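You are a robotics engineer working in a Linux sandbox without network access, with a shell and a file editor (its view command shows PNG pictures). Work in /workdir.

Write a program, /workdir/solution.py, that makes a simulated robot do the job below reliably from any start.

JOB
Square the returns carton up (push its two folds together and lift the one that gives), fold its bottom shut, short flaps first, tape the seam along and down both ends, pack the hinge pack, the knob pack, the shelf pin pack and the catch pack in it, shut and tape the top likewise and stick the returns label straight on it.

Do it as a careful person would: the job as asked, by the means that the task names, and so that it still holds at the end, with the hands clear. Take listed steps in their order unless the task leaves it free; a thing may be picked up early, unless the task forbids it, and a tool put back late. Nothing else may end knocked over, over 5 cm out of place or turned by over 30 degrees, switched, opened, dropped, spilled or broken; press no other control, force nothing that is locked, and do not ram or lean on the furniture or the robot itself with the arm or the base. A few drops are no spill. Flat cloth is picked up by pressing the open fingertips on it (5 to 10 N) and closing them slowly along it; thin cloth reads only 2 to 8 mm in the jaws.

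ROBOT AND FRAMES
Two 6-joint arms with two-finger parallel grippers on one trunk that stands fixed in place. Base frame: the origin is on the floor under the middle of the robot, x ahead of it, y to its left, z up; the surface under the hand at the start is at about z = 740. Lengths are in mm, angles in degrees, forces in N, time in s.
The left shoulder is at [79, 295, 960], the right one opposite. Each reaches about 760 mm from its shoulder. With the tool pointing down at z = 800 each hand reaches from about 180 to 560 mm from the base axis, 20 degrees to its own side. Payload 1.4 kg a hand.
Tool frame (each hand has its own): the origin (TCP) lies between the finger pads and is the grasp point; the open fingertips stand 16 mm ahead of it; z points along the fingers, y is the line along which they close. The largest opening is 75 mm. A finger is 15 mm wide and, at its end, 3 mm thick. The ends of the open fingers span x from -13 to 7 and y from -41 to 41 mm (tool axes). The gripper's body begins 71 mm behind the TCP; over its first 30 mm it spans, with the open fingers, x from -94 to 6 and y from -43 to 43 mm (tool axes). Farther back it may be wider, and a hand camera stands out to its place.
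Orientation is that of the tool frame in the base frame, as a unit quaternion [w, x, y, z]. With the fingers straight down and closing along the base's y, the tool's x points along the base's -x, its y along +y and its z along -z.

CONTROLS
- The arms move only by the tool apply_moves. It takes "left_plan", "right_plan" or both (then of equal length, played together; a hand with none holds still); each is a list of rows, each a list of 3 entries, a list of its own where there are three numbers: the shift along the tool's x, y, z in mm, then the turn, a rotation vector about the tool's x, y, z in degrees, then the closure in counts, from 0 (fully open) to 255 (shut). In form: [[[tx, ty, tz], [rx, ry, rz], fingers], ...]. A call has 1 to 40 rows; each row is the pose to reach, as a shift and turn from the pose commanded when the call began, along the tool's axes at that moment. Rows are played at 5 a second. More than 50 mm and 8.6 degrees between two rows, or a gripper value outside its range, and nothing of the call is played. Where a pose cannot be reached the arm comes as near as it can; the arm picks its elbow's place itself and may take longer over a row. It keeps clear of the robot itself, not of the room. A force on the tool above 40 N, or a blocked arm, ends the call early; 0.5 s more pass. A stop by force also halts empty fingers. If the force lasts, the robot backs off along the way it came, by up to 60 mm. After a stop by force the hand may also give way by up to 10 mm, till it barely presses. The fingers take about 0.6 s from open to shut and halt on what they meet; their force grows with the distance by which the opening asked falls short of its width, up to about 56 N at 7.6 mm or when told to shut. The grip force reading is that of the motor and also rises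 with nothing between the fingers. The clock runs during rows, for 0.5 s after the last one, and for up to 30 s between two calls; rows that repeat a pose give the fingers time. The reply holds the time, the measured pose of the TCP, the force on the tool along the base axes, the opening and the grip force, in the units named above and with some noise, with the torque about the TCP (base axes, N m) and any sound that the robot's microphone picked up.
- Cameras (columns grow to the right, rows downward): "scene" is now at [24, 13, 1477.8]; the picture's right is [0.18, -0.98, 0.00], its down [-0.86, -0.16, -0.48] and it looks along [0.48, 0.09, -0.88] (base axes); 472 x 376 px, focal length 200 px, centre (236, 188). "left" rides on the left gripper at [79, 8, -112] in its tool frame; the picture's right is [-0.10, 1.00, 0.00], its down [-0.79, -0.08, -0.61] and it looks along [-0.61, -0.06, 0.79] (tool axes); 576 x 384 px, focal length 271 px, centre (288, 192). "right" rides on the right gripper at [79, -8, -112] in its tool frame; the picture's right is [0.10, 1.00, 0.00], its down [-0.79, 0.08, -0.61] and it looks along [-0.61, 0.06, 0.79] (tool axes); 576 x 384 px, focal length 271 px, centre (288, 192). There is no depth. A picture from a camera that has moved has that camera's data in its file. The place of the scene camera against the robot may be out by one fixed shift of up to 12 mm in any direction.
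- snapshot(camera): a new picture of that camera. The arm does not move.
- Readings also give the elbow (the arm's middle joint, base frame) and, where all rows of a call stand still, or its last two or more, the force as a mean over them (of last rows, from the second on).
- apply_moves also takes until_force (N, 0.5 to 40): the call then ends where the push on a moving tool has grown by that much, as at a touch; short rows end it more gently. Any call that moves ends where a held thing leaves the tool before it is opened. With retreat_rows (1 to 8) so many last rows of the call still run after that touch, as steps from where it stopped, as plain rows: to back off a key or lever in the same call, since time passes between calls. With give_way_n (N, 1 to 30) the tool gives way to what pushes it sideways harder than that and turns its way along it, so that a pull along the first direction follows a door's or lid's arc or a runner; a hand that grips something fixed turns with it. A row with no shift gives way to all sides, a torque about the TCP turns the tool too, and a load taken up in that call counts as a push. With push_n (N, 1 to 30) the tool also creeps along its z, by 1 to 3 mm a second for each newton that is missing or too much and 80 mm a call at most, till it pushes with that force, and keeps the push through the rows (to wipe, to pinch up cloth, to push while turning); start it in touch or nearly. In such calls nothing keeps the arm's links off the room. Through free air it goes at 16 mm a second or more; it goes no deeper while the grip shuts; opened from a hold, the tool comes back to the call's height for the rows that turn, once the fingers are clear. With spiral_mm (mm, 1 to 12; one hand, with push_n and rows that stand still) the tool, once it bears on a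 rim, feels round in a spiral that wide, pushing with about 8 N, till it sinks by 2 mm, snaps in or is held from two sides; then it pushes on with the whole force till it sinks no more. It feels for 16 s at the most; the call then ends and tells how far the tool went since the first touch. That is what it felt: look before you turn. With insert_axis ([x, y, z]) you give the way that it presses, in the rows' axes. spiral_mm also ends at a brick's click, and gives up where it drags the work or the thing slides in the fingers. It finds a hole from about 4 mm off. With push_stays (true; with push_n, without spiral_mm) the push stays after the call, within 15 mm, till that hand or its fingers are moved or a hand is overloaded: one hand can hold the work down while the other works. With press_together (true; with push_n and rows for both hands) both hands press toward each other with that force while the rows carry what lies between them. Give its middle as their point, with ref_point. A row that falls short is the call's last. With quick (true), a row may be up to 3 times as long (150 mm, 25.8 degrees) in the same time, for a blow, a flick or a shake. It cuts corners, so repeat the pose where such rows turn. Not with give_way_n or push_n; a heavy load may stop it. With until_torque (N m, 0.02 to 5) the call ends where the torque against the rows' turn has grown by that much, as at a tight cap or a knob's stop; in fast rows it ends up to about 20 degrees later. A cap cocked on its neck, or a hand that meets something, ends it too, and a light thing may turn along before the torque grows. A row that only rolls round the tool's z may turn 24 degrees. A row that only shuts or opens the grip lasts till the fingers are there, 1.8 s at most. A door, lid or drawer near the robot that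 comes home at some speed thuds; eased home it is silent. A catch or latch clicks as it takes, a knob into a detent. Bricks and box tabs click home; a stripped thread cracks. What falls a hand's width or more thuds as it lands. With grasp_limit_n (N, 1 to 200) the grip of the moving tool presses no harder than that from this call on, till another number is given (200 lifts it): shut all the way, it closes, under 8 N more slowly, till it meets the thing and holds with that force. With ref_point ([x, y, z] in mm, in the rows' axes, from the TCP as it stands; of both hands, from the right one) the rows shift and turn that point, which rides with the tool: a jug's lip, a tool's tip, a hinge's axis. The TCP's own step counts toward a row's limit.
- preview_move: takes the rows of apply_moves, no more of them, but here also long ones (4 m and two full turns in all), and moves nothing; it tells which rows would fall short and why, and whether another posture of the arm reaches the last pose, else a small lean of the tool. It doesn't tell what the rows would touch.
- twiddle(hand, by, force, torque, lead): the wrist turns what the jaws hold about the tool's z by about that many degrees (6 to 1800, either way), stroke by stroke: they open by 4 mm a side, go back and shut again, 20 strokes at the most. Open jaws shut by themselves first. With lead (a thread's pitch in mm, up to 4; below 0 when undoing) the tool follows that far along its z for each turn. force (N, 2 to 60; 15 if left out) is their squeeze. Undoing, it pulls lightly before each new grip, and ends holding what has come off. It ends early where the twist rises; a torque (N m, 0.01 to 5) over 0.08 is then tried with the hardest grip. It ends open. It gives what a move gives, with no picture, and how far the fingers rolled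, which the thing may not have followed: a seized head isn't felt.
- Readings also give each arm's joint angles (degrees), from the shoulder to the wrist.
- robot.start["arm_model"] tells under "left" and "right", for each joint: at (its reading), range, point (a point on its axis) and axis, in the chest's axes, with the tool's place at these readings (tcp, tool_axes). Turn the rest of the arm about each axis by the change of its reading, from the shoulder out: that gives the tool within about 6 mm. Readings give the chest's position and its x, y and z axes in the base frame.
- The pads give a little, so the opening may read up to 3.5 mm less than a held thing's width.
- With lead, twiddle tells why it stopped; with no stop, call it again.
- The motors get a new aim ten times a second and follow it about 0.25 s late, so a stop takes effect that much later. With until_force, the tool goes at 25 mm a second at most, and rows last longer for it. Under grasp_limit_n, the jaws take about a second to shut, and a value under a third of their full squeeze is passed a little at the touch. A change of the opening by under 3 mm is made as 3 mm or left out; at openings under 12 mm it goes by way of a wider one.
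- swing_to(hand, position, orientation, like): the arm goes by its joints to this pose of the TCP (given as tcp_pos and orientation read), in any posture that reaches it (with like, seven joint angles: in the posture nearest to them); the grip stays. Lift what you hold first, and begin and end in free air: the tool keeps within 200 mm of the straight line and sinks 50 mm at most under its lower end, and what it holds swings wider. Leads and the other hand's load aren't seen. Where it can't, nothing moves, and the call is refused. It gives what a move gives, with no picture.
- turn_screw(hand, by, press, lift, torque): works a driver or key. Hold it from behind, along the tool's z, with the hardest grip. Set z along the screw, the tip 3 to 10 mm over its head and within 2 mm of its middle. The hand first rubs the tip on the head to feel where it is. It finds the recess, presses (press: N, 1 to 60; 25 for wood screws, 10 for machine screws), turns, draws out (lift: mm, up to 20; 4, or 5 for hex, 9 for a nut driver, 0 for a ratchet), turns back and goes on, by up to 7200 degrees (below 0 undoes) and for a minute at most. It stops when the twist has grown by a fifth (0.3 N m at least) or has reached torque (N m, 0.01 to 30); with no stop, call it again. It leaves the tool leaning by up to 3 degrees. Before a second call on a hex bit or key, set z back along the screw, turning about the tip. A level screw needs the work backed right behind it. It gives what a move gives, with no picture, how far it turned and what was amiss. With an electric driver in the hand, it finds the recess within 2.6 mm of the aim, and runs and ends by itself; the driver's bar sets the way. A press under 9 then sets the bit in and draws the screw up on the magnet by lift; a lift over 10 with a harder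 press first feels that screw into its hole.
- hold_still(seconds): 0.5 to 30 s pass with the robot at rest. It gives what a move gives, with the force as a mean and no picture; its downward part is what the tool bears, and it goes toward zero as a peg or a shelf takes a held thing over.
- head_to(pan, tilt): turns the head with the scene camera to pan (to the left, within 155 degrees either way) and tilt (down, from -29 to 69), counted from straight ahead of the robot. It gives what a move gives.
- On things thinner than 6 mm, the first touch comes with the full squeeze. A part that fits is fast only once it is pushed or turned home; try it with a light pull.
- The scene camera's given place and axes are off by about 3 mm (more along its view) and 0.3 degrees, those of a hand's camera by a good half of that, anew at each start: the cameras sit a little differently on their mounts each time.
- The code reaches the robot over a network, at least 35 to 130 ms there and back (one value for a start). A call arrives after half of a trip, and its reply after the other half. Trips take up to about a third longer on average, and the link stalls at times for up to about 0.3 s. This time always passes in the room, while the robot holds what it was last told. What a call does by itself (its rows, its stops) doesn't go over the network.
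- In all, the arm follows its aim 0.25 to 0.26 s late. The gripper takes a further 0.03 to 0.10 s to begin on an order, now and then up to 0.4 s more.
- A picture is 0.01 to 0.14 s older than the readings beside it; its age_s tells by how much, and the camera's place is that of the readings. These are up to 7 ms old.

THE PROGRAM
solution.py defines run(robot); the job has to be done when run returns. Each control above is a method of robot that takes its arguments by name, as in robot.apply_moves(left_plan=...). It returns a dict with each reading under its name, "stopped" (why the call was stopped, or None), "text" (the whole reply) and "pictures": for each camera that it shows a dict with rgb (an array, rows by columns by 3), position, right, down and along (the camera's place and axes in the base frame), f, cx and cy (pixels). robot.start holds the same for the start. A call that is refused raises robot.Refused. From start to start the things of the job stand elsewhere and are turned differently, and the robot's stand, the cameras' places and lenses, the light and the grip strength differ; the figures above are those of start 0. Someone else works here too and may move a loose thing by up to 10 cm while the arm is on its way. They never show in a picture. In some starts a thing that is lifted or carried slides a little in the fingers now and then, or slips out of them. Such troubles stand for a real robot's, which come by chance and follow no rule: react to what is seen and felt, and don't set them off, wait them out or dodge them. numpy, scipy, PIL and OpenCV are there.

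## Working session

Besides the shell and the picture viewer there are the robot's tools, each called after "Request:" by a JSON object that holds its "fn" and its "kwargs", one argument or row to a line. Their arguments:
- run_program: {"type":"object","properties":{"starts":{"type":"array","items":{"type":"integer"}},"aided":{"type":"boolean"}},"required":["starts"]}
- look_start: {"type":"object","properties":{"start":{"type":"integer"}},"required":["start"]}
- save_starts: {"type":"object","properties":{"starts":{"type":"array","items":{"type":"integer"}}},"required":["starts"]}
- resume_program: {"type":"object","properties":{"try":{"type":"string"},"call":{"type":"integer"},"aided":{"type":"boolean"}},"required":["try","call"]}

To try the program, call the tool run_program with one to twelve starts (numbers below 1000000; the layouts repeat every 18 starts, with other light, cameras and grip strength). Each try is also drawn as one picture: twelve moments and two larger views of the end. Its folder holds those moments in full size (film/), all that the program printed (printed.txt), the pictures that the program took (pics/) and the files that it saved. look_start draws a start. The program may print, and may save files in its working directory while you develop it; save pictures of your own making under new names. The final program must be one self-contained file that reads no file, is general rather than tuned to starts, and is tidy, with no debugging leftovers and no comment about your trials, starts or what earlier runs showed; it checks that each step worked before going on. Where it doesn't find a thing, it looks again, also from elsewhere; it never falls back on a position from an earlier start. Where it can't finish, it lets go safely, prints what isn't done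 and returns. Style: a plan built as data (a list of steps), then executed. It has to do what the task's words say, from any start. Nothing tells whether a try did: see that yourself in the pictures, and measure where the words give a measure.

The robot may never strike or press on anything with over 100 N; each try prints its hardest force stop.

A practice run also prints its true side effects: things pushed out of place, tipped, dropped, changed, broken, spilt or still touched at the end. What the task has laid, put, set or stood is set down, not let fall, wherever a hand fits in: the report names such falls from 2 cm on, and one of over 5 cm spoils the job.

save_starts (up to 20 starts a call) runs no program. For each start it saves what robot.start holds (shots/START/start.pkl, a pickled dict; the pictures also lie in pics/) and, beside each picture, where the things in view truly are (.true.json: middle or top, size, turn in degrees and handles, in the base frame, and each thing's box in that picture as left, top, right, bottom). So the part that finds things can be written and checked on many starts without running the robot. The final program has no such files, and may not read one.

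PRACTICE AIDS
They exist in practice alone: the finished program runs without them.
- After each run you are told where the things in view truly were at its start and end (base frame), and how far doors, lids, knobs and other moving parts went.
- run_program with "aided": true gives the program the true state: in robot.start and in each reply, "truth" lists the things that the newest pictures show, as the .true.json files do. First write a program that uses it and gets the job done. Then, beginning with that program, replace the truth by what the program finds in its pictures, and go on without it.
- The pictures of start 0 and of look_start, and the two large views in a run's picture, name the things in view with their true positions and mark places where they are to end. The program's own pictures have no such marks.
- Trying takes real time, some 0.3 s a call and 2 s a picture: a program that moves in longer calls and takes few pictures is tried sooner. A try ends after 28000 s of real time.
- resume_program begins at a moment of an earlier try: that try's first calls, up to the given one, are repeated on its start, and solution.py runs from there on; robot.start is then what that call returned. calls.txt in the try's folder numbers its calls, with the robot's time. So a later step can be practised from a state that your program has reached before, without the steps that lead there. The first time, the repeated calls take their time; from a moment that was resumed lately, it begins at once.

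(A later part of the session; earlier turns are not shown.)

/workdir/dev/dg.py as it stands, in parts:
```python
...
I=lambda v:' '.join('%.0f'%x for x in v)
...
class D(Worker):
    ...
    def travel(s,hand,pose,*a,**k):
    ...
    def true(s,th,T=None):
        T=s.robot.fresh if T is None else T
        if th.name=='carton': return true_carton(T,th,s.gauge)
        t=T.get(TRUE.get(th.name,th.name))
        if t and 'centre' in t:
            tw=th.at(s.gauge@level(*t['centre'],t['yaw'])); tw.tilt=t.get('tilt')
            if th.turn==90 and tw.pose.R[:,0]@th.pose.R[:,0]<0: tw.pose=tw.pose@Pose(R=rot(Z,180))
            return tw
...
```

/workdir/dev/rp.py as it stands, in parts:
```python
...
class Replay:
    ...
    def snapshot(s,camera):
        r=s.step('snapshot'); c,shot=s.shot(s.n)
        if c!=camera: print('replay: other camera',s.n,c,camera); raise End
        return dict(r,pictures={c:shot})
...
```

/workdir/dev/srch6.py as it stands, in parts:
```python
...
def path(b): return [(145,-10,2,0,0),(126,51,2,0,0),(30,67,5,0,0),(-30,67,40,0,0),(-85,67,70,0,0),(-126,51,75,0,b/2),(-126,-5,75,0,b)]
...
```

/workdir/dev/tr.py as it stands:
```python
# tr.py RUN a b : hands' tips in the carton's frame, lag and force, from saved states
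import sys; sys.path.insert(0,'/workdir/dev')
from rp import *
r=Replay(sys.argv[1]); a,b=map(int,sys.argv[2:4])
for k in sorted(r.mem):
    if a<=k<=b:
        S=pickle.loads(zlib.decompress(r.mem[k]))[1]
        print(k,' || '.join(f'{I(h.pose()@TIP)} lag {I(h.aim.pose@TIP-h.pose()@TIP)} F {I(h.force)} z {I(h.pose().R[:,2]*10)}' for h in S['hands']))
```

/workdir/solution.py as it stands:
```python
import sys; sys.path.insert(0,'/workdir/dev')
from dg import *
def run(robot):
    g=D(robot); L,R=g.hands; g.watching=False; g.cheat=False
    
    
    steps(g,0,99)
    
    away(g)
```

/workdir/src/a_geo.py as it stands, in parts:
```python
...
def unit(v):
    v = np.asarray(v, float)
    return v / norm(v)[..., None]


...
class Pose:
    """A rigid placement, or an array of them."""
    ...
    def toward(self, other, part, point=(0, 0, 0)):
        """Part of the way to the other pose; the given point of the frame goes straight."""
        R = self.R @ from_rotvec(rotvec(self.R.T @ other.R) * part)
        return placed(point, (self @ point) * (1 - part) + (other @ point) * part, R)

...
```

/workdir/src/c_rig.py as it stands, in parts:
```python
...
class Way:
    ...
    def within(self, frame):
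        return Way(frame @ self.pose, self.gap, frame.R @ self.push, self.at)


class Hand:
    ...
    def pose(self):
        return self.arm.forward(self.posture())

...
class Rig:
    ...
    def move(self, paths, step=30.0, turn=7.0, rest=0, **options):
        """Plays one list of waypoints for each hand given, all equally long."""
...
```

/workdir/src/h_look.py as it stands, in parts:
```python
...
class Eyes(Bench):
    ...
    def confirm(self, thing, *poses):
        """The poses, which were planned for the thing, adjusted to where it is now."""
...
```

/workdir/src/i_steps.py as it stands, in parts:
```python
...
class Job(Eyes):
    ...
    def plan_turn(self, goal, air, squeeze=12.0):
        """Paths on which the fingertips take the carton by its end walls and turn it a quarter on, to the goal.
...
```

```bash
cd /workdir; cat src/f_see.py src/g_fit.py
```

```text
from e_plan import *


# ---------------------------------------------------------------- pictures

DIRECTIONS = 12
OPPONENTS = np.float32([[0.33, 1.2, 0], [0.33, -1.2, 1], [0.33, 0, -1]])


def shades(rgb):
    return np.log(np.float32(rgb) + 12) @ OPPONENTS


def nudged(pose, change):
    """The pose after a shift and a turn along its own axes."""
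    return pose @ Pose(change[:3], from_rotvec(change[3:]))


class Picture:
    """A picture, where its camera truly was, and in which of its pixels the robot may hide the subject."""

    def __init__(self, shot, camera, rig, subject):
        self.rgb, self.camera, self.f = shot["rgb"], camera, shot["f"]
        self.centre = vec(shot["cx"], shot["cy"]) - 0.5
        told = np.column_stack([shot["right"], shot["down"], shot["along"]])
        self.told = Pose(shot["position"], Rotation.from_matrix(told).as_matrix())
        self.hand = dict(zip(HANDS, rig.hands)).get(camera)
        if self.hand:
            self.q = self.hand.posture() - self.hand.offset
            self.mount = self.hand.nominal.forward(self.hand.q).inv() @ self.told
        self.pose = nudged(self.hand.pose() @ self.mount if self.hand else self.told, rig.lenses[camera])
        self.tint = rig.tints[camera]
        self.clear = np.ones(self.rgb.shape[:2], np.uint8)
        self.hide(TRUNK[0].balls(60), 5)
        for hand in rig.hands:
            between_pads = hand is self.hand and subject is not None and subject is hand.thing
            for balls in hand.arm.parts(hand.posture(), hand.gap)[2 * between_pads:]:
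                self.hide(balls, 3 if hand is self.hand else 10)

    def project(self, points):
        seen = (points - self.pose.p) @ self.pose.R
        return self.centre + self.f * seen[..., :2] / np.maximum(seen[..., 2:], 1e-3)

    def hide(self, balls, margin):
        ring = self.pose.R @ rot(Z, np.arange(0, 360, 45)) @ X
        points = (balls[:, None, :3] + ring * (1.1 * balls[:, None, 3:] + margin)).reshape(-1, 3)
        points = points[(points - self.pose.p) @ self.pose.R[:, 2] > 12]
        if len(points):
            cv2.fillConvexPoly(self.clear, cv2.convexHull(self.project(points).astype(np.int32)), 0)

    def read(self, image, pixels, smooth=cv2.INTER_LINEAR):
        """The image's values at the pixels, and zero beyond its edges."""
        flat = np.clip(pixels, -9, 9999).astype(np.float32).reshape(-1, 2)
        rows = np.resize(flat, (len(flat) // 1000 + 1, 1000, 2))
        values = cv2.remap(image, rows, None, smooth).reshape(rows.size // 2, -1)[:len(flat)]
        return values.reshape(pixels.shape[:-1] + image.shape[2:])

    def shows(self, pixels):
        return self.read(self.clear, pixels, cv2.INTER_NEAREST) > 0

    def colours(self, points):
        """Brightness, redness and yellowness at the points, counted from the table's, and which points are shown."""
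        pixels = self.project(points)
        return shades(self.read(self.rgb, pixels)) - self.tint, self.shows(pixels)

    def halved(self):
        small = copy.copy(self)
        vars(small).pop("edges", None), vars(small).pop("wide_edges", None)
        small.rgb, small.clear = cv2.pyrDown(self.rgb), self.clear[::2, ::2].copy()
        small.f, small.centre = self.f / 2, self.centre / 2
        return small

    def coarse(self, point, size):
        """The picture shrunk till a pixel covers about that size at the point."""
        return self.halved.coarse(point, size) if 1.5 * norm(point - self.pose.p) < size * self.f else self

    def edges(self):
        """Thin lines along the picture's edges: one image for each direction, one below the other."""
        colours = np.sqrt(np.float32(self.rgb) + 20) @ OPPONENTS
        across, along = np.mgrid[-5:6, -5:6][::-1]
        lines = []
        for angle in np.arange(DIRECTIONS) * 180 / DIRECTIONS:
            u, v = across * cosd(angle) + along * sind(angle), along * cosd(angle) - across * sind(angle)
            bell = np.exp(-u * u / 1.3 - v * v / 8)
            step = cv2.transform(cv2.filter2D(colours, -1, u * bell / (u * u * bell).sum()) ** 2, np.ones((1, 3)))
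            step = np.log1p(step / (3 * np.median(step[::5, ::5]) + 1e-3))
            ridge = np.exp(-u * u / 8 - v * v / 1.3)
            lines.append(np.clip((step - cv2.filter2D(step, -1, ridge / ridge.sum())) * 250, 0, 255).astype(np.uint8))
        return np.vstack(lines)

    def wide_edges(self):
        """The same lines widened, counted from their mean, and zero where the robot is."""
        wide = cv2.GaussianBlur(cv2.dilate(self.edges, np.ones((2, 2))), (0, 0), 0.8).reshape(DIRECTIONS, *self.clear.shape)
        return ((wide - np.float32(wide.mean())) * self.clear / 2).astype(np.int16)


# ---------------------------------------------------------------- finding the arms' and cameras' errors

CELL, PATCH = 1.5, 44
MAP = np.stack(np.meshgrid(np.arange(130, 790, CELL), np.arange(-800, 560, CELL), TABLE, indexing="ij"), -1)[:, :, 0]


def blurred(image, sigma, mask):
    return cv2.GaussianBlur(image * mask, (0, 0), sigma) / (cv2.GaussianBlur(mask, (0, 0), sigma) + 1e-4)


def grain(picture):
    """A map of the table's faint grain as the picture shows it; zero where it shows something else."""
    pixels = picture.project(MAP)
    shade = picture.read(np.log(picture.rgb.mean(axis=2, dtype=np.float32) + 10), pixels, cv2.INTER_CUBIC)
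    steep = norm(MAP - picture.pose.p) < 2.6 * (picture.pose.p[2] - TABLE)
    mask = cv2.erode(np.float32(picture.shows(pixels) & steep), np.ones((5, 5)))
    for _ in range(2):
        detail = (blurred(shade, 0.8, mask) - blurred(shade, 4, mask)) * mask
        mask = mask * cv2.erode(np.float32(np.abs(detail) < 0.07), np.ones((7, 7)))
    return detail * mask / np.sqrt(blurred(detail ** 2, 8, mask) + 2e-5)


def matches(first, second, reach):
    """Patches of one map that are found in the other: both places, and how sharply each direction is fixed."""
    both = cv2.blur(np.float32(first != 0), (PATCH, PATCH)) * cv2.blur(np.float32(second != 0), (PATCH, PATCH))
    edge = PATCH // 2 + reach
    for row, column in np.argwhere(both[edge:-edge:24, edge:-edge:24] > 0.4) * 24 + edge:
        patch = first[row - PATCH // 2:row + PATCH // 2, column - PATCH // 2:column + PATCH // 2]
        fit = cv2.matchTemplate(second[row - edge:row + edge, column - edge:column + edge], patch, cv2.TM_CCORR)
        fit /= PATCH ** 2
        a, b = np.unravel_index(fit.argmax(), fit.shape)
        if fit[a, b] < 0.25 or not (0 < a < 2 * reach and 0 < b < 2 * reach):
            continue
        top = fit[a - 1:a + 2, b - 1:b + 2]
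        skew = (top[0, 2] + top[2, 0] - top[0, 0] - top[2, 2]) / 4
        bend = np.array([[top[:, 1] @ (-1, 2, -1), skew], [skew, top[1] @ (-1, 2, -1)]])
        if np.linalg.eigvalsh(bend)[0] > 1e-3:
            shift = np.linalg.solve(bend, vec(top[2, 1] - top[0, 1], top[1, 2] - top[1, 0]) / 2) + (a, b) - reach
            yield MAP[row, column], MAP[row, column] + CELL * vec(*shift, 0), np.linalg.cholesky(bend)


def calibrate(rig, pictures, covers):
    """Finds the errors of the trunk, arms and cameras with which the pictures agree on the table's bare grain."""
    bare = clearance(dots(MAP)[..., None, :], covers) > 32
    bases = [hand.arm.base for hand in rig.hands]
    lens, base, joints = [1.5] * 3 + [0.17] * 3, [4, 2, 1] + [0.2] * 3, [1, 1, 1, 1.5, 1.5, 2]
    spread = np.array([[0, 0, 1, 0.1, 0.2, 0.8], [7] * 3 + [0.35] * 3] + [lens, base, joints] * 2
                      + [[0.05, 0.08, 0.06, 0.12, 0.12, 0.15]] * len(pictures))

    def poses(x):
        """Sets the errors in the rig, and returns where the cameras were by them."""
        trunk, rig.lenses["scene"], *errors = x.reshape(-1, 6) * spread
        for k, hand in enumerate(rig.hands):
            rig.lenses[hand.name], shift, hand.offset = errors[3 * k:3 * k + 3]
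            hand.arm.base = nudged(Pose(960 * Z), trunk) @ nudged(bases[k] - 960 * Z, shift)
        return [nudged(p.hand.arm.forward(p.q + p.hand.offset + play) @ p.mount if p.hand else p.told,
                       rig.lenses[p.camera]) for p, play in zip(pictures, errors[6:])]

    def misfit(x):
        found = poses(x)
        seen = Pose([pose.p for pose in found], [pose.R for pose in found])[pairs]
        ways = spin(seen.R, rays)
        spots = seen.p[..., :2] + ways[..., :2] / ways[..., 2:] * (TABLE - seen.p[..., 2:])
        return ((spots[:, :1] - spots[:, 1:]) @ sharpness).ravel() * 5

    x = np.zeros(spread.size)
    for reach, scales in ((28, (30, 15, 8, 4, 3)), (12, (6, 3, 2)), (5, (2, 1.5, 1))):
        maps = [grain(picture) * bare for picture in pictures]
        pairs, rays, sharpness = map(np.array, zip(*[
            ((i, j), (pictures[i].pose.inv() @ a, pictures[j].pose.inv() @ b), sharp)
            for i, j in itertools.combinations(range(len(maps)), 2) for a, b, sharp in matches(maps[i], maps[j], reach)]))
        start, before = x, misfit(x)
        slope = np.column_stack([misfit(x + 0.01 * step) - before for step in np.eye(len(x))]) / 0.01
        for scale in np.repeat(scales, 4):
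            off = norm((before + slope @ (x - start)).reshape(-1, 2))
            weighted = slope.T * np.repeat(0.3 / (1 + (off / scale) ** 2) ** 2, 2)
            x = np.linalg.solve(weighted @ slope + np.eye(len(x)), weighted @ (slope @ start - before))
        for picture, pose in zip(pictures, poses(x)):
            picture.pose = pose
    for hand in rig.hands:
        hand.aim.pose = hand.pose()
from f_see import *


# ---------------------------------------------------------------- fitting shapes to pictures

@functools.cache
def prism(half, sides):
    """A block's faces (normals, distances), and points on its edges with the edges' directions and faces."""
    turns = np.arange(sides) * 360 / sides
    normals = np.vstack([rot(Z, turns) @ X, Z, -Z])
    corners = rot(Z, turns + 180 / sides) @ X / cosd(180 / sides) * half
    up = Z * half[2]
    edges = [(corners[k] - up, corners[k] + up, k, (k + 1) % sides) for k in range(sides)]
    edges += [(corners[k - 1] + end * up, corners[k] + end * up, k, face)
              for k in range(sides) for end, face in ((1, sides), (-1, sides + 1))]
    marks = [(a + (b - a) * (k + 0.5) / count, unit(b - a), faces) for a, b, *faces in edges
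             for count in [round(norm(b - a) / 9)] for k in range(count)]
    reach = (np.vstack([corners + up, corners - up]) @ normals.T).max(axis=0)
    return normals, reach, *map(np.array, zip(*marks))


def hidden(points, eye, block):
    """Whether the block lies between the eye and each point."""
    normals, reach = prism(tuple(block.half), block.sides)[:2]
    back = block.pose.inv()
    start, end = normals @ (back @ eye) - reach + 0.4, (back @ points) @ normals.T - reach + 0.4
    cut = start / (start - end + 1e-9)
    return np.where(start > end, cut, 0).max(axis=1) < np.where(start > end, 1, np.minimum(cut, 1)).min(axis=1)


def outline(blocks, picture, screens=()):
    """Points on the blocks' edges that the picture can show, the edges' directions, and each point's block."""
    found = []
    for k, block in enumerate(blocks):
        normals, reach, points, ways, faces = prism(tuple(block.half), block.sides)
        facing = (normals @ (block.pose.inv() @ picture.pose.p) > reach)[faces]
        sharp = (normals[faces[:, 0]] * normals[faces[:, 1]]).sum(axis=1) < 0.5
        keep = (facing.sum(axis=1) == 1) | facing.all(axis=1) & sharp
        found.append((block.pose @ points[keep], ways[keep] @ block.pose.R.T, np.full(keep.sum(), k)))
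    points, ways, owners = map(np.concatenate, zip(*found))
    keep = (points - picture.pose.p) @ picture.pose.R[:, 2] > 30
    for block in [*blocks, *screens]:
        keep[keep] = ~hidden(points[keep], picture.pose.p, block)
    points, ways = points[keep], ways[keep]
    along = picture.project(points + ways) - picture.project(points)
    return points, unit(along[:, ::-1] * (1, -1) + 1e-9), owners[keep]


def layers(across):
    """Which of a picture's edge images holds the edges that are square to each direction."""
    return np.round(heading(across) * DIRECTIONS / 180).astype(int) % DIRECTIONS


def search(blocks, picture, shifts, screens):
    """How much better than chance the picture shows the blocks' edges after each of the shifts along y and x."""
    points, across, _ = outline(blocks, picture, screens)
    every = slice(None, None, 1 + len(points) // 150)
    lens = np.array([picture.f * X, picture.f * Y, Z]) + np.outer((*picture.centre, 0), Z)
    step, total = shifts[1] - shifts[0], np.zeros((len(shifts),) * 2, np.float32)
    for point, layer in zip(points[every], layers(across[every])):
        mapping = lens @ picture.pose.R.T @ np.column_stack([X * step, Y * step, point + shifts[0] * (X + Y) - picture.pose.p])
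        total += cv2.warpPerspective(picture.wide_edges[layer], mapping, total.shape, flags=cv2.WARP_INVERSE_MAP)
    return total / (127 * (len(points[every]) + 10))


def refine(shape, spread, pictures, screens=(), widths=(5, 3, 1.5)):
    """Finds the numbers x, which are zero to within spread, with which the blocks shape(x) lie on the pictures' edges.

    Returns them, the share of the edges that is seen where it should be, and how well each number is fixed."""
    spread = np.array(spread, float)
    x, offsets = 0 * spread, np.linspace(-3, 3, 37)
    for width in widths:
        blocks = shape(x)
        moves = [[b.pose @ a.pose.inv() for a, b in zip(blocks, shape(x + 0.1 * step))] for step in np.eye(len(x))]
        moves = Pose([[move.p for move in row] for row in moves], [[move.R for move in row] for row in moves])
        slopes, strengths = [], []
        for picture in pictures:
            picture = picture.coarse(blocks[0].pose.p, width / 2)
            points, across, owners = outline(blocks, picture, screens)
            pixels = picture.project(points)
            size = np.hypot(0.6, width * picture.f / norm(points - picture.pose.p))[:, None]
            probes = pixels[:, None] + across[:, None] * (size * offsets)[..., None]
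            shown = picture.shows(probes)
            strength = picture.read(picture.edges, probes + np.outer(layers(across), (0, len(picture.rgb)))[:, None])
            slope = ((picture.project(moves[:, owners] @ points) - pixels) * across).sum(axis=-1).T / 0.1
            slopes.append((slope / size)[shown[:, 12:25].all(axis=1)])
            strengths.append(((strength / 255) ** 2 * shown * size)[shown[:, 12:25].all(axis=1)])
        slopes, strengths = np.vstack(slopes), np.vstack(strengths)
        change = 0 * x
        for _ in range(12):
            votes = strengths * np.exp(-0.5 * (offsets - (slopes @ change)[:, None]) ** 2)
            votes /= votes.sum(axis=1, keepdims=True) + 1
            firmness = 0.3 * slopes.T * votes.sum(axis=1) @ slopes + np.diag(spread ** -2.0)
            change = np.linalg.solve(firmness, 0.3 * slopes.T @ votes @ offsets - x / spread ** 2)
        x = x + change
    return x, votes.sum() / (len(votes) + 5), np.sqrt(np.diag(np.linalg.inv(firmness)))


def support(block, pictures, screens):
    """How much better than chance the pictures show the block's edges."""
    total, count = 0.0, 30
    for picture in pictures:
        picture = picture.coarse(block.pose.p, 3)
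        points, across, _ = outline([block], picture, screens)
        pixels = picture.project(points)
        columns, rows = np.round(pixels[picture.shows(pixels)]).astype(int).T
        total += picture.wide_edges[layers(across[picture.shows(pixels)]), rows, columns].sum()
        count += len(rows)
    return total / (127 * count)


def likeness(picture, points, colour):
    """How nearly the picture shows the colour at each point, and which points it shows."""
    found, shown = picture.colours(points)
    return np.exp(-(((found - colour) / (0.7, 0.16, 0.16)) ** 2).sum(axis=-1)) * shown, shown


def peaks(score, count):
    """The rows and columns of the highest summits."""
    summits = np.where(score == ndimage.maximum_filter(score, 11), score, -np.inf)
    return np.unravel_index(np.argsort(-summits, axis=None)[:count], score.shape)


def spots_of(thing, pictures, table, others, count):
    """The places on the table, clear of the other blocks, that show most of the thing's colour."""
    places = MAP[::4, ::4] + Z * ((thing.pose @ thing.mark)[2] - TABLE)
    found, shown = np.sum([likeness(picture, places, thing.colour) for picture in pictures], axis=0)
    free = (clearance(dots(places)[..., None, :], others) > 10) & (table.gaps(dots(MAP[::4, ::4])) < 1)
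    score = cv2.GaussianBlur(found / (shown + 0.5) * free, (0, 0), min(12, norm(thing.parts[0].half) / 16)) * free
    return places[peaks(score, count)]


def best_views(thing, pictures, count):
    points = np.vstack([block.balls(50)[:, :3] for block in thing.looks()])
    return sorted(pictures, key=lambda p: -p.shows(p.project(points)).mean() ** 2 * np.sqrt(
        p.f / max(300, norm(p.pose.p - thing.pose.p))))[:count]


def fit(thing, pictures, screens):
    """The thing moved onto the edges near it, and how surely the pictures show it there."""
    x, share, _ = refine(lambda x: thing.changed(x).looks(), thing.spread, pictures, screens)
    thing = thing.changed(x)
    if thing.colour:
        points = thing.balls(12)[:, :3]
        found, shown = np.sum([likeness(picture, points, thing.colour) for picture in pictures], axis=(0, 2))
        share *= min(1, 0.3 + found / (shown + 1) / 0.04)
    return thing, share


def likeliest(options):
    """Of fits (thing, share), the first one unless another is clearly better."""
    best = max(options, key=lambda option: option[1])
    return best if best[1] > options[0][1] + 0.04 else options[0]


def hunt(thing, pictures, screens, spot, reach, views=3):
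    """Looks for the thing with its mark within reach of the spot."""
    size = max(norm(block.pose.p - thing.pose @ thing.mark) + norm(block.half) for block in thing.looks())
    step, turn = 3.0 if size < 150 else 5.0, thing.turn
    shifts, mark, options = np.arange(-reach, reach + 1, step), vec(*spot[:2], (thing.pose @ thing.mark)[2]), []
    chosen = [picture.coarse(mark, step) for picture in
              best_views(thing.at(placed(thing.mark, mark, thing.pose.R)), pictures, views)]
    for angle in np.linspace(-turn, turn, 1 + 2 * math.ceil(math.radians(turn) * size / (2.5 * step))):
        twin = thing.at(placed(thing.mark, mark, rot(Z, angle) @ thing.pose.R))
        score = sum(search(twin.looks(), picture, shifts, screens) for picture in chosen)
        options += [(score[row, column], twin.at(twin.pose + (shifts[column], shifts[row], 0)))
                    for row, column in zip(*peaks(score, 3))]
    tried = []
    for _, twin in sorted(options, key=lambda option: -option[0]):
        if len(tried) < 4 and all(max(twin.pose.distance(other.pose)) > 15 for other in tried):
            tried.append(twin)
    return max((fit(twin, best_views(twin, pictures, 2 * views), screens) for twin in tried), key=lambda option: option[1])
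```

```bash
cd /workdir; W=True ./mk 099_start24 268 6 7; grep -n -A25 "STEP 6" runs/099_start24/log.txt | cut -c1-200 | head -40
```

```text
78:STEP 6 turn the carton over 268
79-   look 274 slr 0.70 carton 463 -145 875 y-86 [1 90 90 90 90] ERR -1 -1 1|0 0 2 [0 0 0 -0 -0] moved 1 0
80-   look 286 slr 0.54 carton 554 -187 874 y-95 [2 90 90 90 90] ERR -47 1 50|-7 -90 2 [1 0 0 -0 -0] moved 143 90
81-   look 290 s 0.72 carton 600 -190 822 y-96 [0 90 90 90 90] moved 180 10
82-turn the carton over: the carton had to be looked for
83-   look 297 s 0.72 carton 601 -192 821 y-96 [1 90 90 90 90] moved 2 0
84-== recovered at call 297, clock 580, real 1079, cpu 97
85-  plan l turn the carton over: cost 1064 room 48 44 36 29 26 22 22 clear 2 11 16 16 16 16 11
86-turn the carton over: the left hand has no room to turn the carton over
87-   look 304 s 0.70 carton 601 -190 821 y-96 [-0 90 90 90 90] moved 2 0
88-== recovered at call 304, clock 588, real 1089, cpu 98
89-  plan l turn the carton over: cost 1064 room 48 44 37 29 26 22 22 clear 2 12 16 16 16 16 12
90-turn the carton over: the left hand has no room to turn the carton over
91-   look 311 s 0.70 carton 601 -191 821 y-96 [1 90 90 90 90] moved 1 0
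92-== recovered at call 311, clock 597, real 1099, cpu 100
93-  plan l turn the carton over: cost 1065 room 48 44 36 29 26 22 22 clear 2 11 16 16 16 16 11
94-turn the carton over: the left hand has no room to turn the carton over
95-   look 318 s 0.71 carton 601 -191 820 y-96 [1 90 90 90 90] moved 1 0
96-== recovered at call 318, clock 606, real 1110, cpu 101
97-  plan l turn the carton over: cost 1068 room 48 44 37 29 26 22 22 clear 1 11 16 16 16 16 11
98-turn the carton over: the left hand has no room to turn the carton over
99-   look 325 s 0.72 carton 602 -192 820 y-96 [1 90 90 90 90] moved 1 0
100-== recovered at call 325, clock 615, real 1120, cpu 102
101-  plan l turn the carton over: cost 1072 room 48 44 36 29 26 22 22 clear 1 11 16 16 16 16 11
102-turn the carton over: the left hand has no room to turn the carton over
103-STEP 15 take the hands away 325
```

Request:
{"fn": "resume_program", "kwargs": {
  "try": "099_start24",
  "call": 268,
  "aided": true
}}

```text
start 24: the program ran to its end; ended at 681 s after 98 calls; force stops 0; side effects: none; picture: runs/100_start24/film.png
truly, at the start (base frame, mm): hinge pack middle [350.0, 113.0, 760.0], turned 22.0 degrees; returns carton inside top [433.0, -120.0, 823.0], turned -90.0 degrees; knob pack middle [336.0, 259.0, 759.0], turned -128.0 degrees; shelf pin pack middle [513.0, 59.0, 755.0], turned 170.0 degrees; catch pack middle [483.0, 151.0, 757.0], turned -178.0 degrees; returns label middle [610.0, 120.0, 815.0], turned -90.0 degrees; returns carton left bottom flap middle [390.0, -90.0, 748.0], turned to 0.0 degrees (shut 90.0, open 0.0); returns carton front bottom flap middle [386.0, -120.0, 742.0], turned to 0.0 degrees (shut 90.0, open 0.0); returns carton back bottom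 flap middle [386.0, -280.0, 751.0], turned to 0.0 degrees (shut 90.0, open 0.0); returns carton left wall middle [480.0, -90.0, 748.0], turned to 2.0 degrees (shut 90.0, open 0.0); returns carton back wall middle [480.0, -280.0, 751.0], turned to 178.0 degrees (shut 90.0, open 0.0); returns carton left top flap middle [570.0, -90.0, 748.0], turned to 0.0 degrees (shut 90.0, open 0.0); returns carton front top flap middle [574.0, -120.0, 742.0], turned to 0.0 degrees (shut 90.0, open 0.0); returns carton back top flap middle [574.0, -280.0, 751.0], turned to 0.0 degrees (shut 90.0, open 0.0); label feeder middle [636.0, 120.0, 777.0], turned -90.0 degrees
truly, at the end (base frame, mm): returns carton middle [464.0, -233.0, 795.0], turned -91.0 degrees; returns carton back top flap middle [301.0, -230.0, 889.0], turned to 1.0 degrees (shut 90.0, open 0.0); returns carton front top flap middle [464.0, -233.0, 889.0], turned to 0.1 degrees (shut 90.0, open 0.0)
truly, parts that move: returns carton left bottom flap turns from 90 (shut) to 0 (open) degrees: 0 at the start, -1.9 to 134 on the way, 89.9 at the end; returns carton front bottom flap turns from 90 (shut) to 0 (open) degrees: 0 at the start, -10.9 to 90.3 on the way, 90.2 at the end; returns carton back bottom flap turns from 90 (shut) to 0 (open) degrees: 0 at the start, -19.2 to 90.3 on the way, 90.2 at the end; returns carton left wall turns from 90 (shut) to 0 (open) degrees: 2 at the start, 2 to 135 on the way, 89.6 at the end; returns carton back wall turns from 90 (shut) to 0 (open) degrees: 178 at the start, 45 to 178 on the way, 90.4 at the end; returns carton left top flap turns from 90 (shut) to 0 (open) degrees: 0 at the start, 0 to 16.3 on the way, 2.6 at the end; returns carton front top flap turns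 from 90 (shut) to 0 (open) degrees: 0 at the start, -2.7 to 3.5 on the way, 0.1 at the end; returns carton back top flap turns from 90 (shut) to 0 (open) degrees: 0 at the start, 0 to 4.3 on the way, 1 at the end
```

```bash
cd /workdir; ./lg 1 220 | head -60
```

```text
/workdir/runs/100_start24
STEP 6 turn the carton over 268
   look 274 slr 0.70 carton 463 -145 875 y-86 [1 90 90 90 90] ERR -1 -1 1|0 0 2 [0 0 0 -0 -0] moved 1 0
   ## 277 squeezed carton 468 -145 874 y-87 [0 90 90 90 90] z 0 0 100 F -1 16 0 | 2 -15 -1
   ## 279 turn1 carton 470 -143 884 y-86 [0 90 90 90 90] z 2 -2 100 F -2 13 -4 | 2 -13 -3
   ## 281 turn2 carton 460 -152 905 y-86 [0 90 90 90 90] z 40 2 92 F -2 13 -3 | 2 -12 -2
   ## 283 turn3 carton 447 -161 906 y-86 [0 90 90 90 90] z 72 5 70 F -2 13 -3 | 1 -10 0
   ## 285 turn4 carton 436 -170 884 y-85 [0 90 90 90 90] z 92 7 38 F -4 15 1 | 1 -10 1
   ## 287 turn5 carton 513 -190 823 y-102 [0 90 90 90 90] z 98 -20 0 F -3 9 1 | -1 -7 1
   ## 289 turn6 carton 587 -182 823 y-92 [0 90 90 90 90] z 100 -4 0 F -3 1 1 | -1 1 3
   look 293 slr 0.54 carton 537 -180 866 y-90 [1 90 90 90 90] ERR -50 2 43|-1 -90 3 [1 0 0 -0 -0] moved 124 90
   look 297 s 0.71 carton 588 -186 820 y-92 [0 90 90 90 90] moved 168 7
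turn the carton over: the carton had to be looked for
   look 304 s 0.71 carton 589 -186 819 y-92 [-0 90 90 90 90] moved 1 0
== recovered at call 304, clock 580, real 100, cpu 18
  plan l turn the carton over: cost 59 room 21 28 26 22 15 6 6 clear 3 14 13 16 16 15 15
   look 309 slr 0.72 carton 587 -186 822 y-93 [0 90 90 90 90] ERR 0 -4 -1|1 -0 -1 [-0 0 0 -0 -0] moved 4 1
   ## 312 squeezed carton 588 -185 823 y-94 [0 90 90 90 90] z 100 -6 0 F 0 15 0 | 1 -14 -1
   ## 314 turn1 carton 590 -183 824 y-93 [0 90 90 90 90] z 100 -5 0 F 8 10 -0 | 1 -13 -2
   ## 316 turn2 carton 557 -197 824 y-92 [0 90 90 90 90] z 100 -3 2 F -4 14 0 | -0 -10 -1
   ## 318 turn3 carton 510 -207 824 y-91 [0 90 90 90 90] z 100 -1 0 F 4 11 0 | 2 -13 -1
   ## 320 turn4 carton 471 -215 824 y-89 [0 90 90 90 90] z 100 2 -1 F 6 11 -1 | 1 -10 -0
   ## 322 turn5 carton 415 -227 823 y-92 [0 90 90 90 90] z 100 -4 0 F -3 14 6 | 0 -10 0
   ## 324 turn6 carton 415 -227 824 y-92 [0 90 90 90 90] z 100 -4 0 F -1 12 9 | -1 -10 1
   look 328 slr 0.48 carton 359 -222 793 y-89 [-3 90 90 90 90] ERR -56 6 -30|2 90 2 [-4 0 0 -0 -0] moved 25 0
   look 331 s 0.76 carton 417 -230 822 y-91 [0 90 90 90 90] moved 42 90
turn the carton over: the carton had to be looked for
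   look 338 s 0.78 carton 417 -229 822 y-91 [-0 90 90 90 90] moved 0 0
== recovered at call 338, clock 639, real 194, cpu 33
   look 343 slr 0.73 carton 415 -229 825 y-93 [0 90 90 90 90] ERR -1 -2 2|2 -0 -0 [-0 0 0 -0 -0] moved 4 1
   ## 346 squeezed carton 415 -231 824 y-92 [0 90 90 90 90] z 100 -3 0 F 1 13 2 | -2 -8 -0
   ## 348 turn1 carton 416 -230 846 y-92 [0 90 90 90 90] z 100 -3 1 F 2 11 -3 | -0 -12 -4
   ## 350 turn2 carton 410 -229 859 y-90 [0 90 90 90 90] z 93 -1 -37 F 0 12 -2 | 0 -12 -3
   ## 352 turn3 carton 403 -229 858 y-89 [0 90 90 90 90] z 72 2 -70 F 0 12 -2 | -1 -9 -0
   ## 354 turn4 carton 394 -229 845 y-89 [0 90 90 90 90] z 41 8 -91 F -2 13 2 | -1 -8 0
   ## 356 turn5 carton 382 -229 817 y-90 [0 90 90 90 90] z 3 8 -100 F -3 13 2 | -1 -10 0
   ## 358 turn6 carton 377 -229 801 y-91 [-0 1 3 0 1] z -0 -5 100 F -2 13 2 | -2 -10 2
   look 362 slr 0.70 carton 377 -230 796 y-91 [1 90 90 90 90] ERR 2 -1 1|-0 -0 -1 [0 0 0 -0 -0] moved 7 2
== turn_over at call 362, clock 668, real 251, cpu 36
STEP 15 take the hands away 362
== aside at call 364, clock 678, real 260, cpu 36
END 364 678 done
```

```bash
cd /workdir; ls runs/100_start24/pics | head -30 | tr '\n' ' '; sed -n 1,30p runs/100_start24/calls.txt | cut -c1-150
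```

```text
306_right.json 306_right.png 310_scene.json 310_scene.png 311_left.json 311_left.png 312_right.json 312_right.png 315_scene.json 315_scene.png 317_scene.json 317_scene.png 319_scene.json 319_scene.png 321_scene.json 321_scene.png 323_scene.json 323_scene.png 325_scene.json 325_scene.png 327_scene.json 327_scene.png 329_scene.json 329_scene.png 330_left.json 330_left.png 331_right.json 331_right.png 335_scene.json 335_scene.png 1 1.3 s head_to
2 4.5 s apply_moves
3 6.7 s apply_moves
4 6.8 s snapshot
5 11.7 s apply_moves
6 11.8 s snapshot
7 13.5 s apply_moves
8 13.5 s snapshot
9 17.4 s apply_moves
10 17.5 s snapshot
11 20.4 s apply_moves
12 20.4 s snapshot
13 24.5 s apply_moves
14 24.6 s snapshot
15 27.2 s apply_moves
16 27.3 s snapshot
17 34.3 s apply_moves
18 38.1 s apply_moves
19 38.2 s snapshot
20 43.5 s apply_moves
21 43.6 s snapshot
22 46.2 s apply_moves
23 46.3 s snapshot
24 51.6 s apply_moves
25 53.4 s apply_moves
26 53.4 s snapshot
27 57.7 s apply_moves
28 57.8 s snapshot
29 61.0 s apply_moves
30 61.1 s snapshot
```

```bash
cd /workdir; cat > dev/crop.py <<'EOF'
# crop.py x0 y0 x1 y1 scale cols files... -> /tmp/a.png
import sys,cv2,numpy as np
x0,y0,x1,y1,s,n=map(int,sys.argv[1:7])
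ims=[cv2.resize(cv2.imread(f)[y0:y1,x0:x1],None,fx=s,fy=s,interpolation=cv2.INTER_CUBIC) for f in sys.argv[7:]]
ims+=[0*ims[0]]*(-len(ims)%n)
cv2.imwrite('/tmp/a.png',np.vstack([np.hstack(ims[k:k+n]) for k in range(0,len(ims),n)]))
EOF
cd runs/100_start24/pics; python3 /workdir/dev/crop.py 150 90 330 260 2 3 319_scene.png 321_scene.png 323_scene.png 325_scene.png 327_scene.png 329_scene.png
```

```text
(no output)
```

View /tmp/a.png

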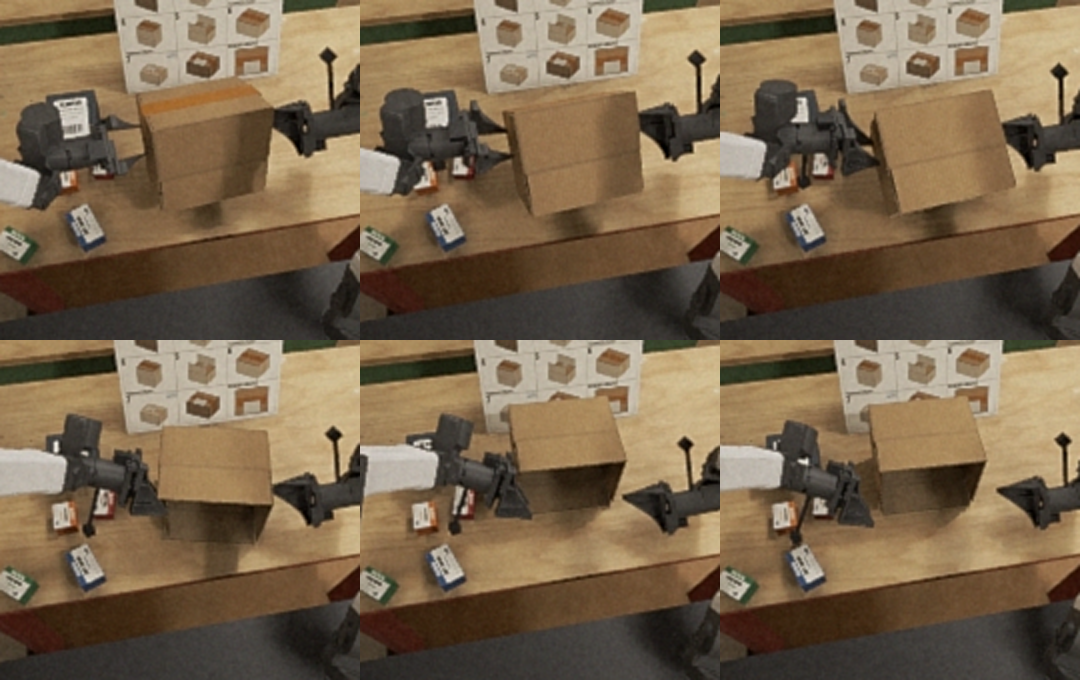

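```bash
cd /workdir; for r in 22 34 19 28; do echo "#### $r"; awk '/STEP 6/,/STEP 7/' runs/099_start$r/log.txt | cut -c1-130 | head -20; done; python3 dev/tr.py 099_start22 288 300
```

```text
#### 22
STEP 6 turn the carton over 282
   look 288 slr 0.71 carton 455 -143 876 y-86 [0 90 90 90 90] ERR -1 -1 2|0 0 2 [-0 0 0 -0 -0] moved 1 0
   look 300 slr 0.50 carton 555 -189 873 y-94 [1 90 90 90 90] ERR -50 6 49|-8 -90 3 [1 0 0 -0 -0] moved 144 90
   look 304 s 0.76 carton 605 -196 823 y-96 [1 90 90 90 90] moved 186 10
turn the carton over: the carton had to be looked for
   look 311 s 0.76 carton 605 -196 822 y-96 [0 90 90 90 90] moved 0 0
== recovered at call 311, clock 610, real 1155, cpu 97
  plan l turn the carton over: cost 46 room 15 14 16 19 19 17 15 clear 11 16 16 16 11 16 3
   look 316 slr 0.73 carton 606 -198 823 y-97 [-0 90 90 90 90] ERR 1 -4 -2|1 -0 -0 [-1 0 0 -0 -0] moved 3 1
   look 328 slr 0.71 carton 387 -230 795 y-90 [1 90 90 90 90] ERR 0 -2 0|0 -0 -1 [0 0 0 -0 -0] moved 2 1
== turn_over at call 328, clock 641, real 1213, cpu 100
STEP 7 pack the hinge pack 328
#### 34
STEP 6 turn the carton over 335
  plan l turn the carton over: cost 37 room 18 19 31 37 33 26 30 clear 15 15 15 15 15 15 6
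   look 341 slr 0.72 carton 450 -161 874 y-88 [1 90 90 90 90] ERR -2 0 0|0 0 2 [0 0 0 -0 -0] moved 2 0
   look 353 slr 0.70 carton 538 -185 824 y-77 [1 90 90 90 90] ERR 0 -2 -0|1 0 -0 [-1 0 0 0 -0] moved 117 8
  plan l turn the carton over: cost 60 room 29 25 44 50 42 29 30 clear 2 14 16 16 16 16 6
   look 359 slr 0.77 carton 541 -184 822 y-76 [-1 90 90 90 90] ERR 3 -0 -2|1 0 1 [-2 0 0 -0 -0] moved 3 1
   look 371 slr 0.45 carton 351 -234 793 y-86 [2 90 90 90 90] ERR -46 -3 -31|-4 90 0 [1 0 0 -0 -0] moved 37 1
   look 374 s 0.77 carton 399 -234 818 y-87 [0 90 90 90 90] moved 27 90
turn the carton over: the carton had to be looked for
   look 381 s 0.77 carton 400 -234 817 y-87 [0 90 90 90 90] moved 1 0
== recovered at call 381, clock 712, real 1341, cpu 120
  plan l turn the carton over: cost 47 room 15 17 34 50 39 29 30 clear 12 16 16 16 16 16 6
   look 386 slr 0.72 carton 397 -231 822 y-87 [0 90 90 90 90] ERR 1 -0 -2|1 0 1 [-1 0 0 -0 -0] moved 6 0
   look 398 slr 0.70 carton 380 -230 793 y-90 [2 90 90 90 90] ERR 2 -2 -2|0 -0 -1 [0 0 0 -0 -0] moved 8 2
== turn_over at call 398, clock 741, real 1397, cpu 123
STEP 7 pack the hinge pack 398
#### 19
STEP 6 turn the carton over 312
  plan l turn the carton over: cost 54 room 21 15 12 17 8 8 7 clear 16 15 16 16 9 5 15
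   look 318 slr 0.69 carton 449 -154 875 y-92 [0 90 90 90 90] ERR 1 1 1|0 0 1 [-1 0 0 -0 -0] moved 3 1
   look 330 slr 0.72 carton 433 -188 824 y-82 [0 90 90 90 90] ERR -0 -1 1|1 0 1 [-0 0 0 -0 -0] moved 15 5
  plan l turn the carton over: cost 41 room 14 14 35 50 40 29 29 clear 6 15 16 16 12 16 15
   look 336 slr 0.70 carton 434 -189 824 y-82 [-0 90 90 90 90] ERR 1 -1 1|1 0 0 [-1 0 0 -0 -0] moved 1 0
   look 348 slr 0.77 carton 362 -235 824 y-80 [1 90 90 90 90] ERR 2 -1 1|1 0 0 [0 0 0 -0 -0] moved 38 90
turn the carton over: the carton has not turned
   look 356 s 0.75 carton 362 -235 822 y-80 [0 90 90 90 90] moved 2 0
== recovered at call 356, clock 712, real 1280, cpu 110
  plan l turn the carton over: cost 34 room 28 19 23 34 35 24 23 clear 10 16 16 16 16 16 13
   look 362 slr 0.73 carton 363 -235 823 y-80 [0 90 90 90 90] ERR 2 -2 -1|1 0 0 [-0 0 0 -0 -0] moved 1 0
   look 374 slr 0.70 carton 371 -230 795 y-91 [1 90 90 90 90] ERR 1 -0 0|0 -0 -2 [0 0 0 -0 -0] moved 15 3
== turn_over at call 374, clock 743, real 1334, cpu 112
STEP 7 pack the hinge pack 374
#### 28
STEP 6 turn the carton over 271
   look 277 slr 0.71 carton 446 -136 875 y-93 [0 90 90 90 90] ERR 0 1 1|0 0 2 [-1 0 0 -0 -0] moved 2 0
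   look 289 slr 0.77 carton 414 -180 824 y-86 [0 90 90 90 90] ERR 1 -1 0|1 0 0 [-1 0 0 -0 -0] moved 7 0
   look 294 slr 0.74 carton 414 -181 823 y-87 [-0 90 90 90 90] ERR 2 -1 -1|1 0 0 [-1 0 0 -0 -0] moved 2 0
   look 306 slr 0.74 carton 376 -231 795 y-89 [1 90 90 90 90] ERR 1 -0 -0|0 -0 -1 [0 0 0 -0 -0] moved 9 1
== turn_over at call 306, clock 560, real 1053, cpu 73
STEP 7 pack the hinge pack 306
289 445 -17 867 lag 1 1 1 F -2 1 2 z 4 -9 -2 || 462 -270 864 lag 2 -0 4 F -0 -0 -2 z 2 9 -4
290 446 -29 869 lag 0 3 -1 F -2 17 3 z 4 -9 -2 || 464 -258 864 lag -1 -2 3 F 0 -14 -1 z 2 9 -4
291 446 -28 882 lag 1 0 7 F -3 13 -4 z 3 -9 -2 || 463 -257 884 lag -0 -3 5 F 2 -14 -2 z 2 9 -4
292 437 -38 905 lag -1 1 7 F -2 13 -4 z 2 -10 -2 || 455 -266 909 lag -3 -3 3 F 3 -14 -3 z 2 9 -3
293 425 -48 905 lag 1 1 7 F -2 14 -3 z 1 -10 -2 || 444 -277 911 lag -3 -2 1 F 2 -12 -1 z 2 9 -3
294 415 -56 888 lag -0 1 1 F -4 14 -1 z 0 -10 -3 || 433 -285 890 lag -2 -3 -1 F 1 -10 1 z 2 9 -3
295 404 -75 856 lag 1 12 -8 F -3 2 1 z -2 -9 -3 || 417 -289 848 lag 4 -8 -1 F -1 0 1 z 2 9 -3
296 405 -78 838 lag -0 16 -14 F -4 1 1 z -2 -9 -4 || 415 -288 826 lag 5 -9 -3 F -1 3 2 z 2 9 -3
297 404 -39 821 lag -1 1 3 F 4 -1 -1 z -2 -9 -4 || 425 -322 825 lag -3 -0 -2 F -1 2 1 z 2 9 -3
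```

```bash
cd /workdir; cat > dev/t_turn.py <<'EOF'
from dg import *
def tips(g,tag):
    g.robot.snapshot(camera='scene'); c=g.true(g.carton); P=c.pose.inv()
    L,R=g.hands
    a=[P@(L.pose()@(TIP+(0,s*L.gap/2,0))) for s in(1,-1)]
    print(g.robot.n,tag,'c',I(c.pose.p),'z',I(c.pose.R[:,2]*100),'x',I(c.pose.R[:,0]*100),'L',I(a[0]),'/',I(a[1]),'R',I(P@(R.pose()@TIP)),'F',I(L.force),'|',I(R.force),'q',I(L.q))
def fine(g,goal,lo=3,hi=5,n=5):
    self=g; carton,paths=g.carton,g.plan_turn(goal,24)
    def loose(index,*offs): return {hand:[Way(path[index].pose-unit(path[index].push)*off,at=TIP) for off in offs] for hand,path in paths.items()}
    for hand,ways in loose(0,25).items(): g.travel(hand,ways[0].pose,paths[hand][0].gap,rest=1)
    change,=g.confirm(carton,Pose())
    paths={hand:[way.within(change) for way in path] for hand,path in paths.items()}
    g.move(loose(0,10),rest=2)
    g.move({hand:loose(0,0)[hand]+path[:1] for hand,path in paths.items()},step=6,rest=2); tips(g,'sq')
    for k in range(1,7):
        for f in (np.arange(1,n+1)/n if lo<k<=hi else [1]):
            g.move({hand:[Way(path[k-1].pose.toward(path[k].pose,f,TIP),path[k].gap,path[k].push,TIP)] for hand,path in paths.items()},step=10,turn=5,rest=1); tips(g,f'{k-1+f:.1f}')
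EOF
POST="from t_turn import *; fine(g,level(420,-180,TABLE+84,-86)@Pose(R=rot(X,-90)),4,5,6)" ./mk 099_start24 268 6 6; sed -i 's/from t_turn import \*; //; 2a from t_turn import *' solution.py; cat solution.py
```

```text
import sys; sys.path.insert(0,'/workdir/dev')
from dg import *
from t_turn import *
def run(robot):
    g=D(robot); L,R=g.hands; g.watching=False; g.cheat=False
    g.resume('099_start24',268); L,R=g.hands
    
    steps(g,6,6)
    fine(g,level(420,-180,TABLE+84,-86)@Pose(R=rot(X,-90)),4,5,6)
    away(g)
```

Request:
{"fn": "resume_program", "kwargs": {
  "try": "099_start24",
  "call": 268,
  "aided": true
}}

```text
start 24: the program ran to its end; ended at 556 s after 34 calls; force stops 0; side effects: none; picture: runs/101_start24/film.png
truly, at the start (base frame, mm): hinge pack middle [350.0, 113.0, 760.0], turned 22.0 degrees; returns carton inside top [433.0, -120.0, 823.0], turned -90.0 degrees; knob pack middle [336.0, 259.0, 759.0], turned -128.0 degrees; shelf pin pack middle [513.0, 59.0, 755.0], turned 170.0 degrees; catch pack middle [483.0, 151.0, 757.0], turned -178.0 degrees; returns label middle [610.0, 120.0, 815.0], turned -90.0 degrees; returns carton left bottom flap middle [390.0, -90.0, 748.0], turned to 0.0 degrees (shut 90.0, open 0.0); returns carton front bottom flap middle [386.0, -120.0, 742.0], turned to 0.0 degrees (shut 90.0, open 0.0); returns carton back bottom flap middle [386.0, -280.0, 751.0], turned to 0.0 degrees (shut 90.0, open 0.0); returns carton left wall middle [480.0, -90.0, 748.0], turned to 2.0 degrees (shut 90.0, open 0.0); returns carton back wall middle [480.0, -280.0, 751.0], turned to 178.0 degrees (shut 90.0, open 0.0); returns carton left top flap middle [570.0, -90.0, 748.0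], turned to 0.0 degrees (shut 90.0, open 0.0); returns carton front top flap middle [574.0, -120.0, 742.0], turned to 0.0 degrees (shut 90.0, open 0.0); returns carton back top flap middle [574.0, -280.0, 751.0], turned to 0.0 degrees (shut 90.0, open 0.0); label feeder middle [636.0, 120.0, 777.0], turned -90.0 degrees
truly, at the end (base frame, mm): returns carton middle [607.0, -189.0, 905.0], turned -94.0 degrees; hinge pack middle [350.0, 113.0, 760.0], turned 22.0 degrees; knob pack middle [336.0, 259.0, 759.0], turned -128.0 degrees; shelf pin pack middle [513.0, 59.0, 755.0], turned 170.0 degrees; catch pack middle [483.0, 151.0, 757.0], turned -178.0 degrees; returns carton right top flap middle [510.0, -295.0, 824.0], turned to 1.0 degrees (shut 90.0, open 0.0); returns carton left top flap middle [524.0, -74.0, 823.0], turned to 2.1 degrees (shut 90.0, open 0.0); returns carton front top flap middle [513.0, -183.0, 905.0], turned to 0.2 degrees (shut 90.0, open 0.0); returns carton back top flap middle [513.0, -185.0, 742.0], turned to 0.9 degrees (shut 90.0, open 0.0); returns carton right wall middle [600.0, -301.0, 824.0], turned to 89.4 degrees (shut 90.0, open 0.0); returns carton left wall middle [614.0, -78.0, 823.0], turned to 89.4 degrees (shut 90.0, open 0.0); returns carton back wall middle [607.0, -191.0, 742.0], turned to 90.6 degrees (shut 90.0, open 0.0); returns carton front bottom flap middle [660.0, -192.0, 865.0], turned to 90.2 degrees (shut 90.0, open 0.0); returns carton back bottom flap middle [660.0, -194.0, 782.0], turned to 90.2 degrees (shut 90.0, open 0.0)
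truly, parts that move: returns carton left bottom flap turns from 90 (shut) to 0 (open) degrees: 0 at the start, 0 to 90 on the way, 90 at the end; returns carton front bottom flap turns from 90 (shut) to 0 (open) degrees: 0 at the start, 0 to 90.3 on the way, 90.2 at the end; returns carton back bottom flap turns from 90 (shut) to 0 (open) degrees: 0 at the start, 0 to 90.3 on the way, 90.2 at the end; returns carton left wall turns from 90 (shut) to 0 (open) degrees: 2 at the start, 2 to 89.6 on the way, 89.4 at the end; returns carton back wall turns from 90 (shut) to 0 (open) degrees: 178 at the start, 90.4 to 178 on the way, 90.6 at the end; returns carton left top flap turns from 90 (shut) to 0 (open) degrees: 0 at the start, 0 to 15.8 on the way, 2.1 at the end; returns carton front top flap turns from 90 (shut) to 0 (open) degrees: 0 at the start, 0 to 0.2 on the way, 0.2 at the end; returns carton back top flap turns from 90 (shut) to 0 (open) degrees: 0 at the start, 0 to 1.3 on the way, 0.9 at the end
```

```bash
cd /workdir; ./lg 1 220 | head -60
```

```text
/workdir/runs/101_start24
STEP 15 take the hands away 268
== aside at call 269, clock 520, real 3, cpu 1
END 269 520 done
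   look 275 slr 0.70 carton 463 -147 875 y-86 [1 90 90 90 90] ERR -1 -2 1|0 0 2 [1 0 0 -0 -0] moved 2 0
278 sq c 468 -146 874 z 0 0 100 x 5 -100 0 L -115 6 15 / -115 -18 -28 R 114 -4 -10 F -1 16 1 | 2 -16 -2 q 32 38 134 -72 53 -69
280 1.0 c 470 -144 885 z 2 -1 100 x 7 -100 -1 L -114 7 17 / -114 -18 -26 R 115 -8 1 F -1 13 -3 | 1 -14 -3 q 30 36 133 -71 48 -68
282 2.0 c 460 -153 907 z 40 2 92 x 7 -100 -1 L -114 6 15 / -113 -18 -29 R 116 -9 -1 F -2 13 -3 | 2 -13 -2 q 29 30 128 -58 40 -48
284 3.0 c 448 -162 906 z 71 5 70 x 7 -100 -0 L -113 7 13 / -112 -18 -30 R 115 -9 0 F -2 14 -2 | 2 -13 -0 q 29 29 124 -49 37 -29
286 4.0 c 437 -170 884 z 92 7 39 x 8 -100 -0 L -114 8 12 / -113 -17 -31 R 116 -10 -6 F -4 16 -0 | 1 -12 0 q 29 32 116 -33 34 -16
288 4.2 c 434 -171 877 z 94 7 33 x 8 -100 -1 L -114 9 13 / -114 -16 -30 R 116 -10 -6 F -4 15 1 | -0 -10 1 q 29 33 113 -28 34 -16
290 4.3 c 487 -176 824 z 100 -4 0 x -4 -100 2 L -113 -48 -52 / -107 -60 -100 R 117 -50 -52 F -4 12 2 | 0 -10 2 q 29 34 111 -25 33 -15
292 4.5 c 485 -177 824 z 100 -5 0 x -5 -100 2 L -113 -40 -53 / -106 -54 -100 R 117 -44 -52 F -4 14 1 | 0 -10 2 q 30 36 109 -21 33 -14
294 4.7 c 484 -178 824 z 100 -6 0 x -6 -100 2 L -113 -30 -54 / -106 -47 -100 R 117 -37 -51 F -4 12 -0 | 0 -10 2 q 30 37 105 -15 32 -14
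296 4.8 c 483 -180 823 z 100 -7 0 x -7 -100 2 L -113 -22 -57 / -105 -42 -102 R 117 -30 -52 F -4 13 0 | -1 -9 2 q 30 39 102 -11 32 -13
298 5.0 c 499 -191 824 z 97 -24 0 x -24 -97 3 L -101 -15 -100 / -87 -38 -142 R 118 -21 -52 F -4 9 1 | -1 -6 3 q 30 42 99 -6 30 -13
300 6.0 c 600 -188 824 z 100 -6 0 x -6 -100 2 L -99 -1 -180 / -96 -24 -224 R 109 2 -180 F -3 2 1 | -2 2 2 q 31 46 92 1 28 -20
```

```bash
cd /workdir; POST="fine(g,level(385,-230,TABLE+55,-88)@Pose(R=rot(X,-180)),9,9)" ./mk 099_start19 330 6 6; sed -i '2a from t_turn import *' solution.py
```

```text
(no output)
```

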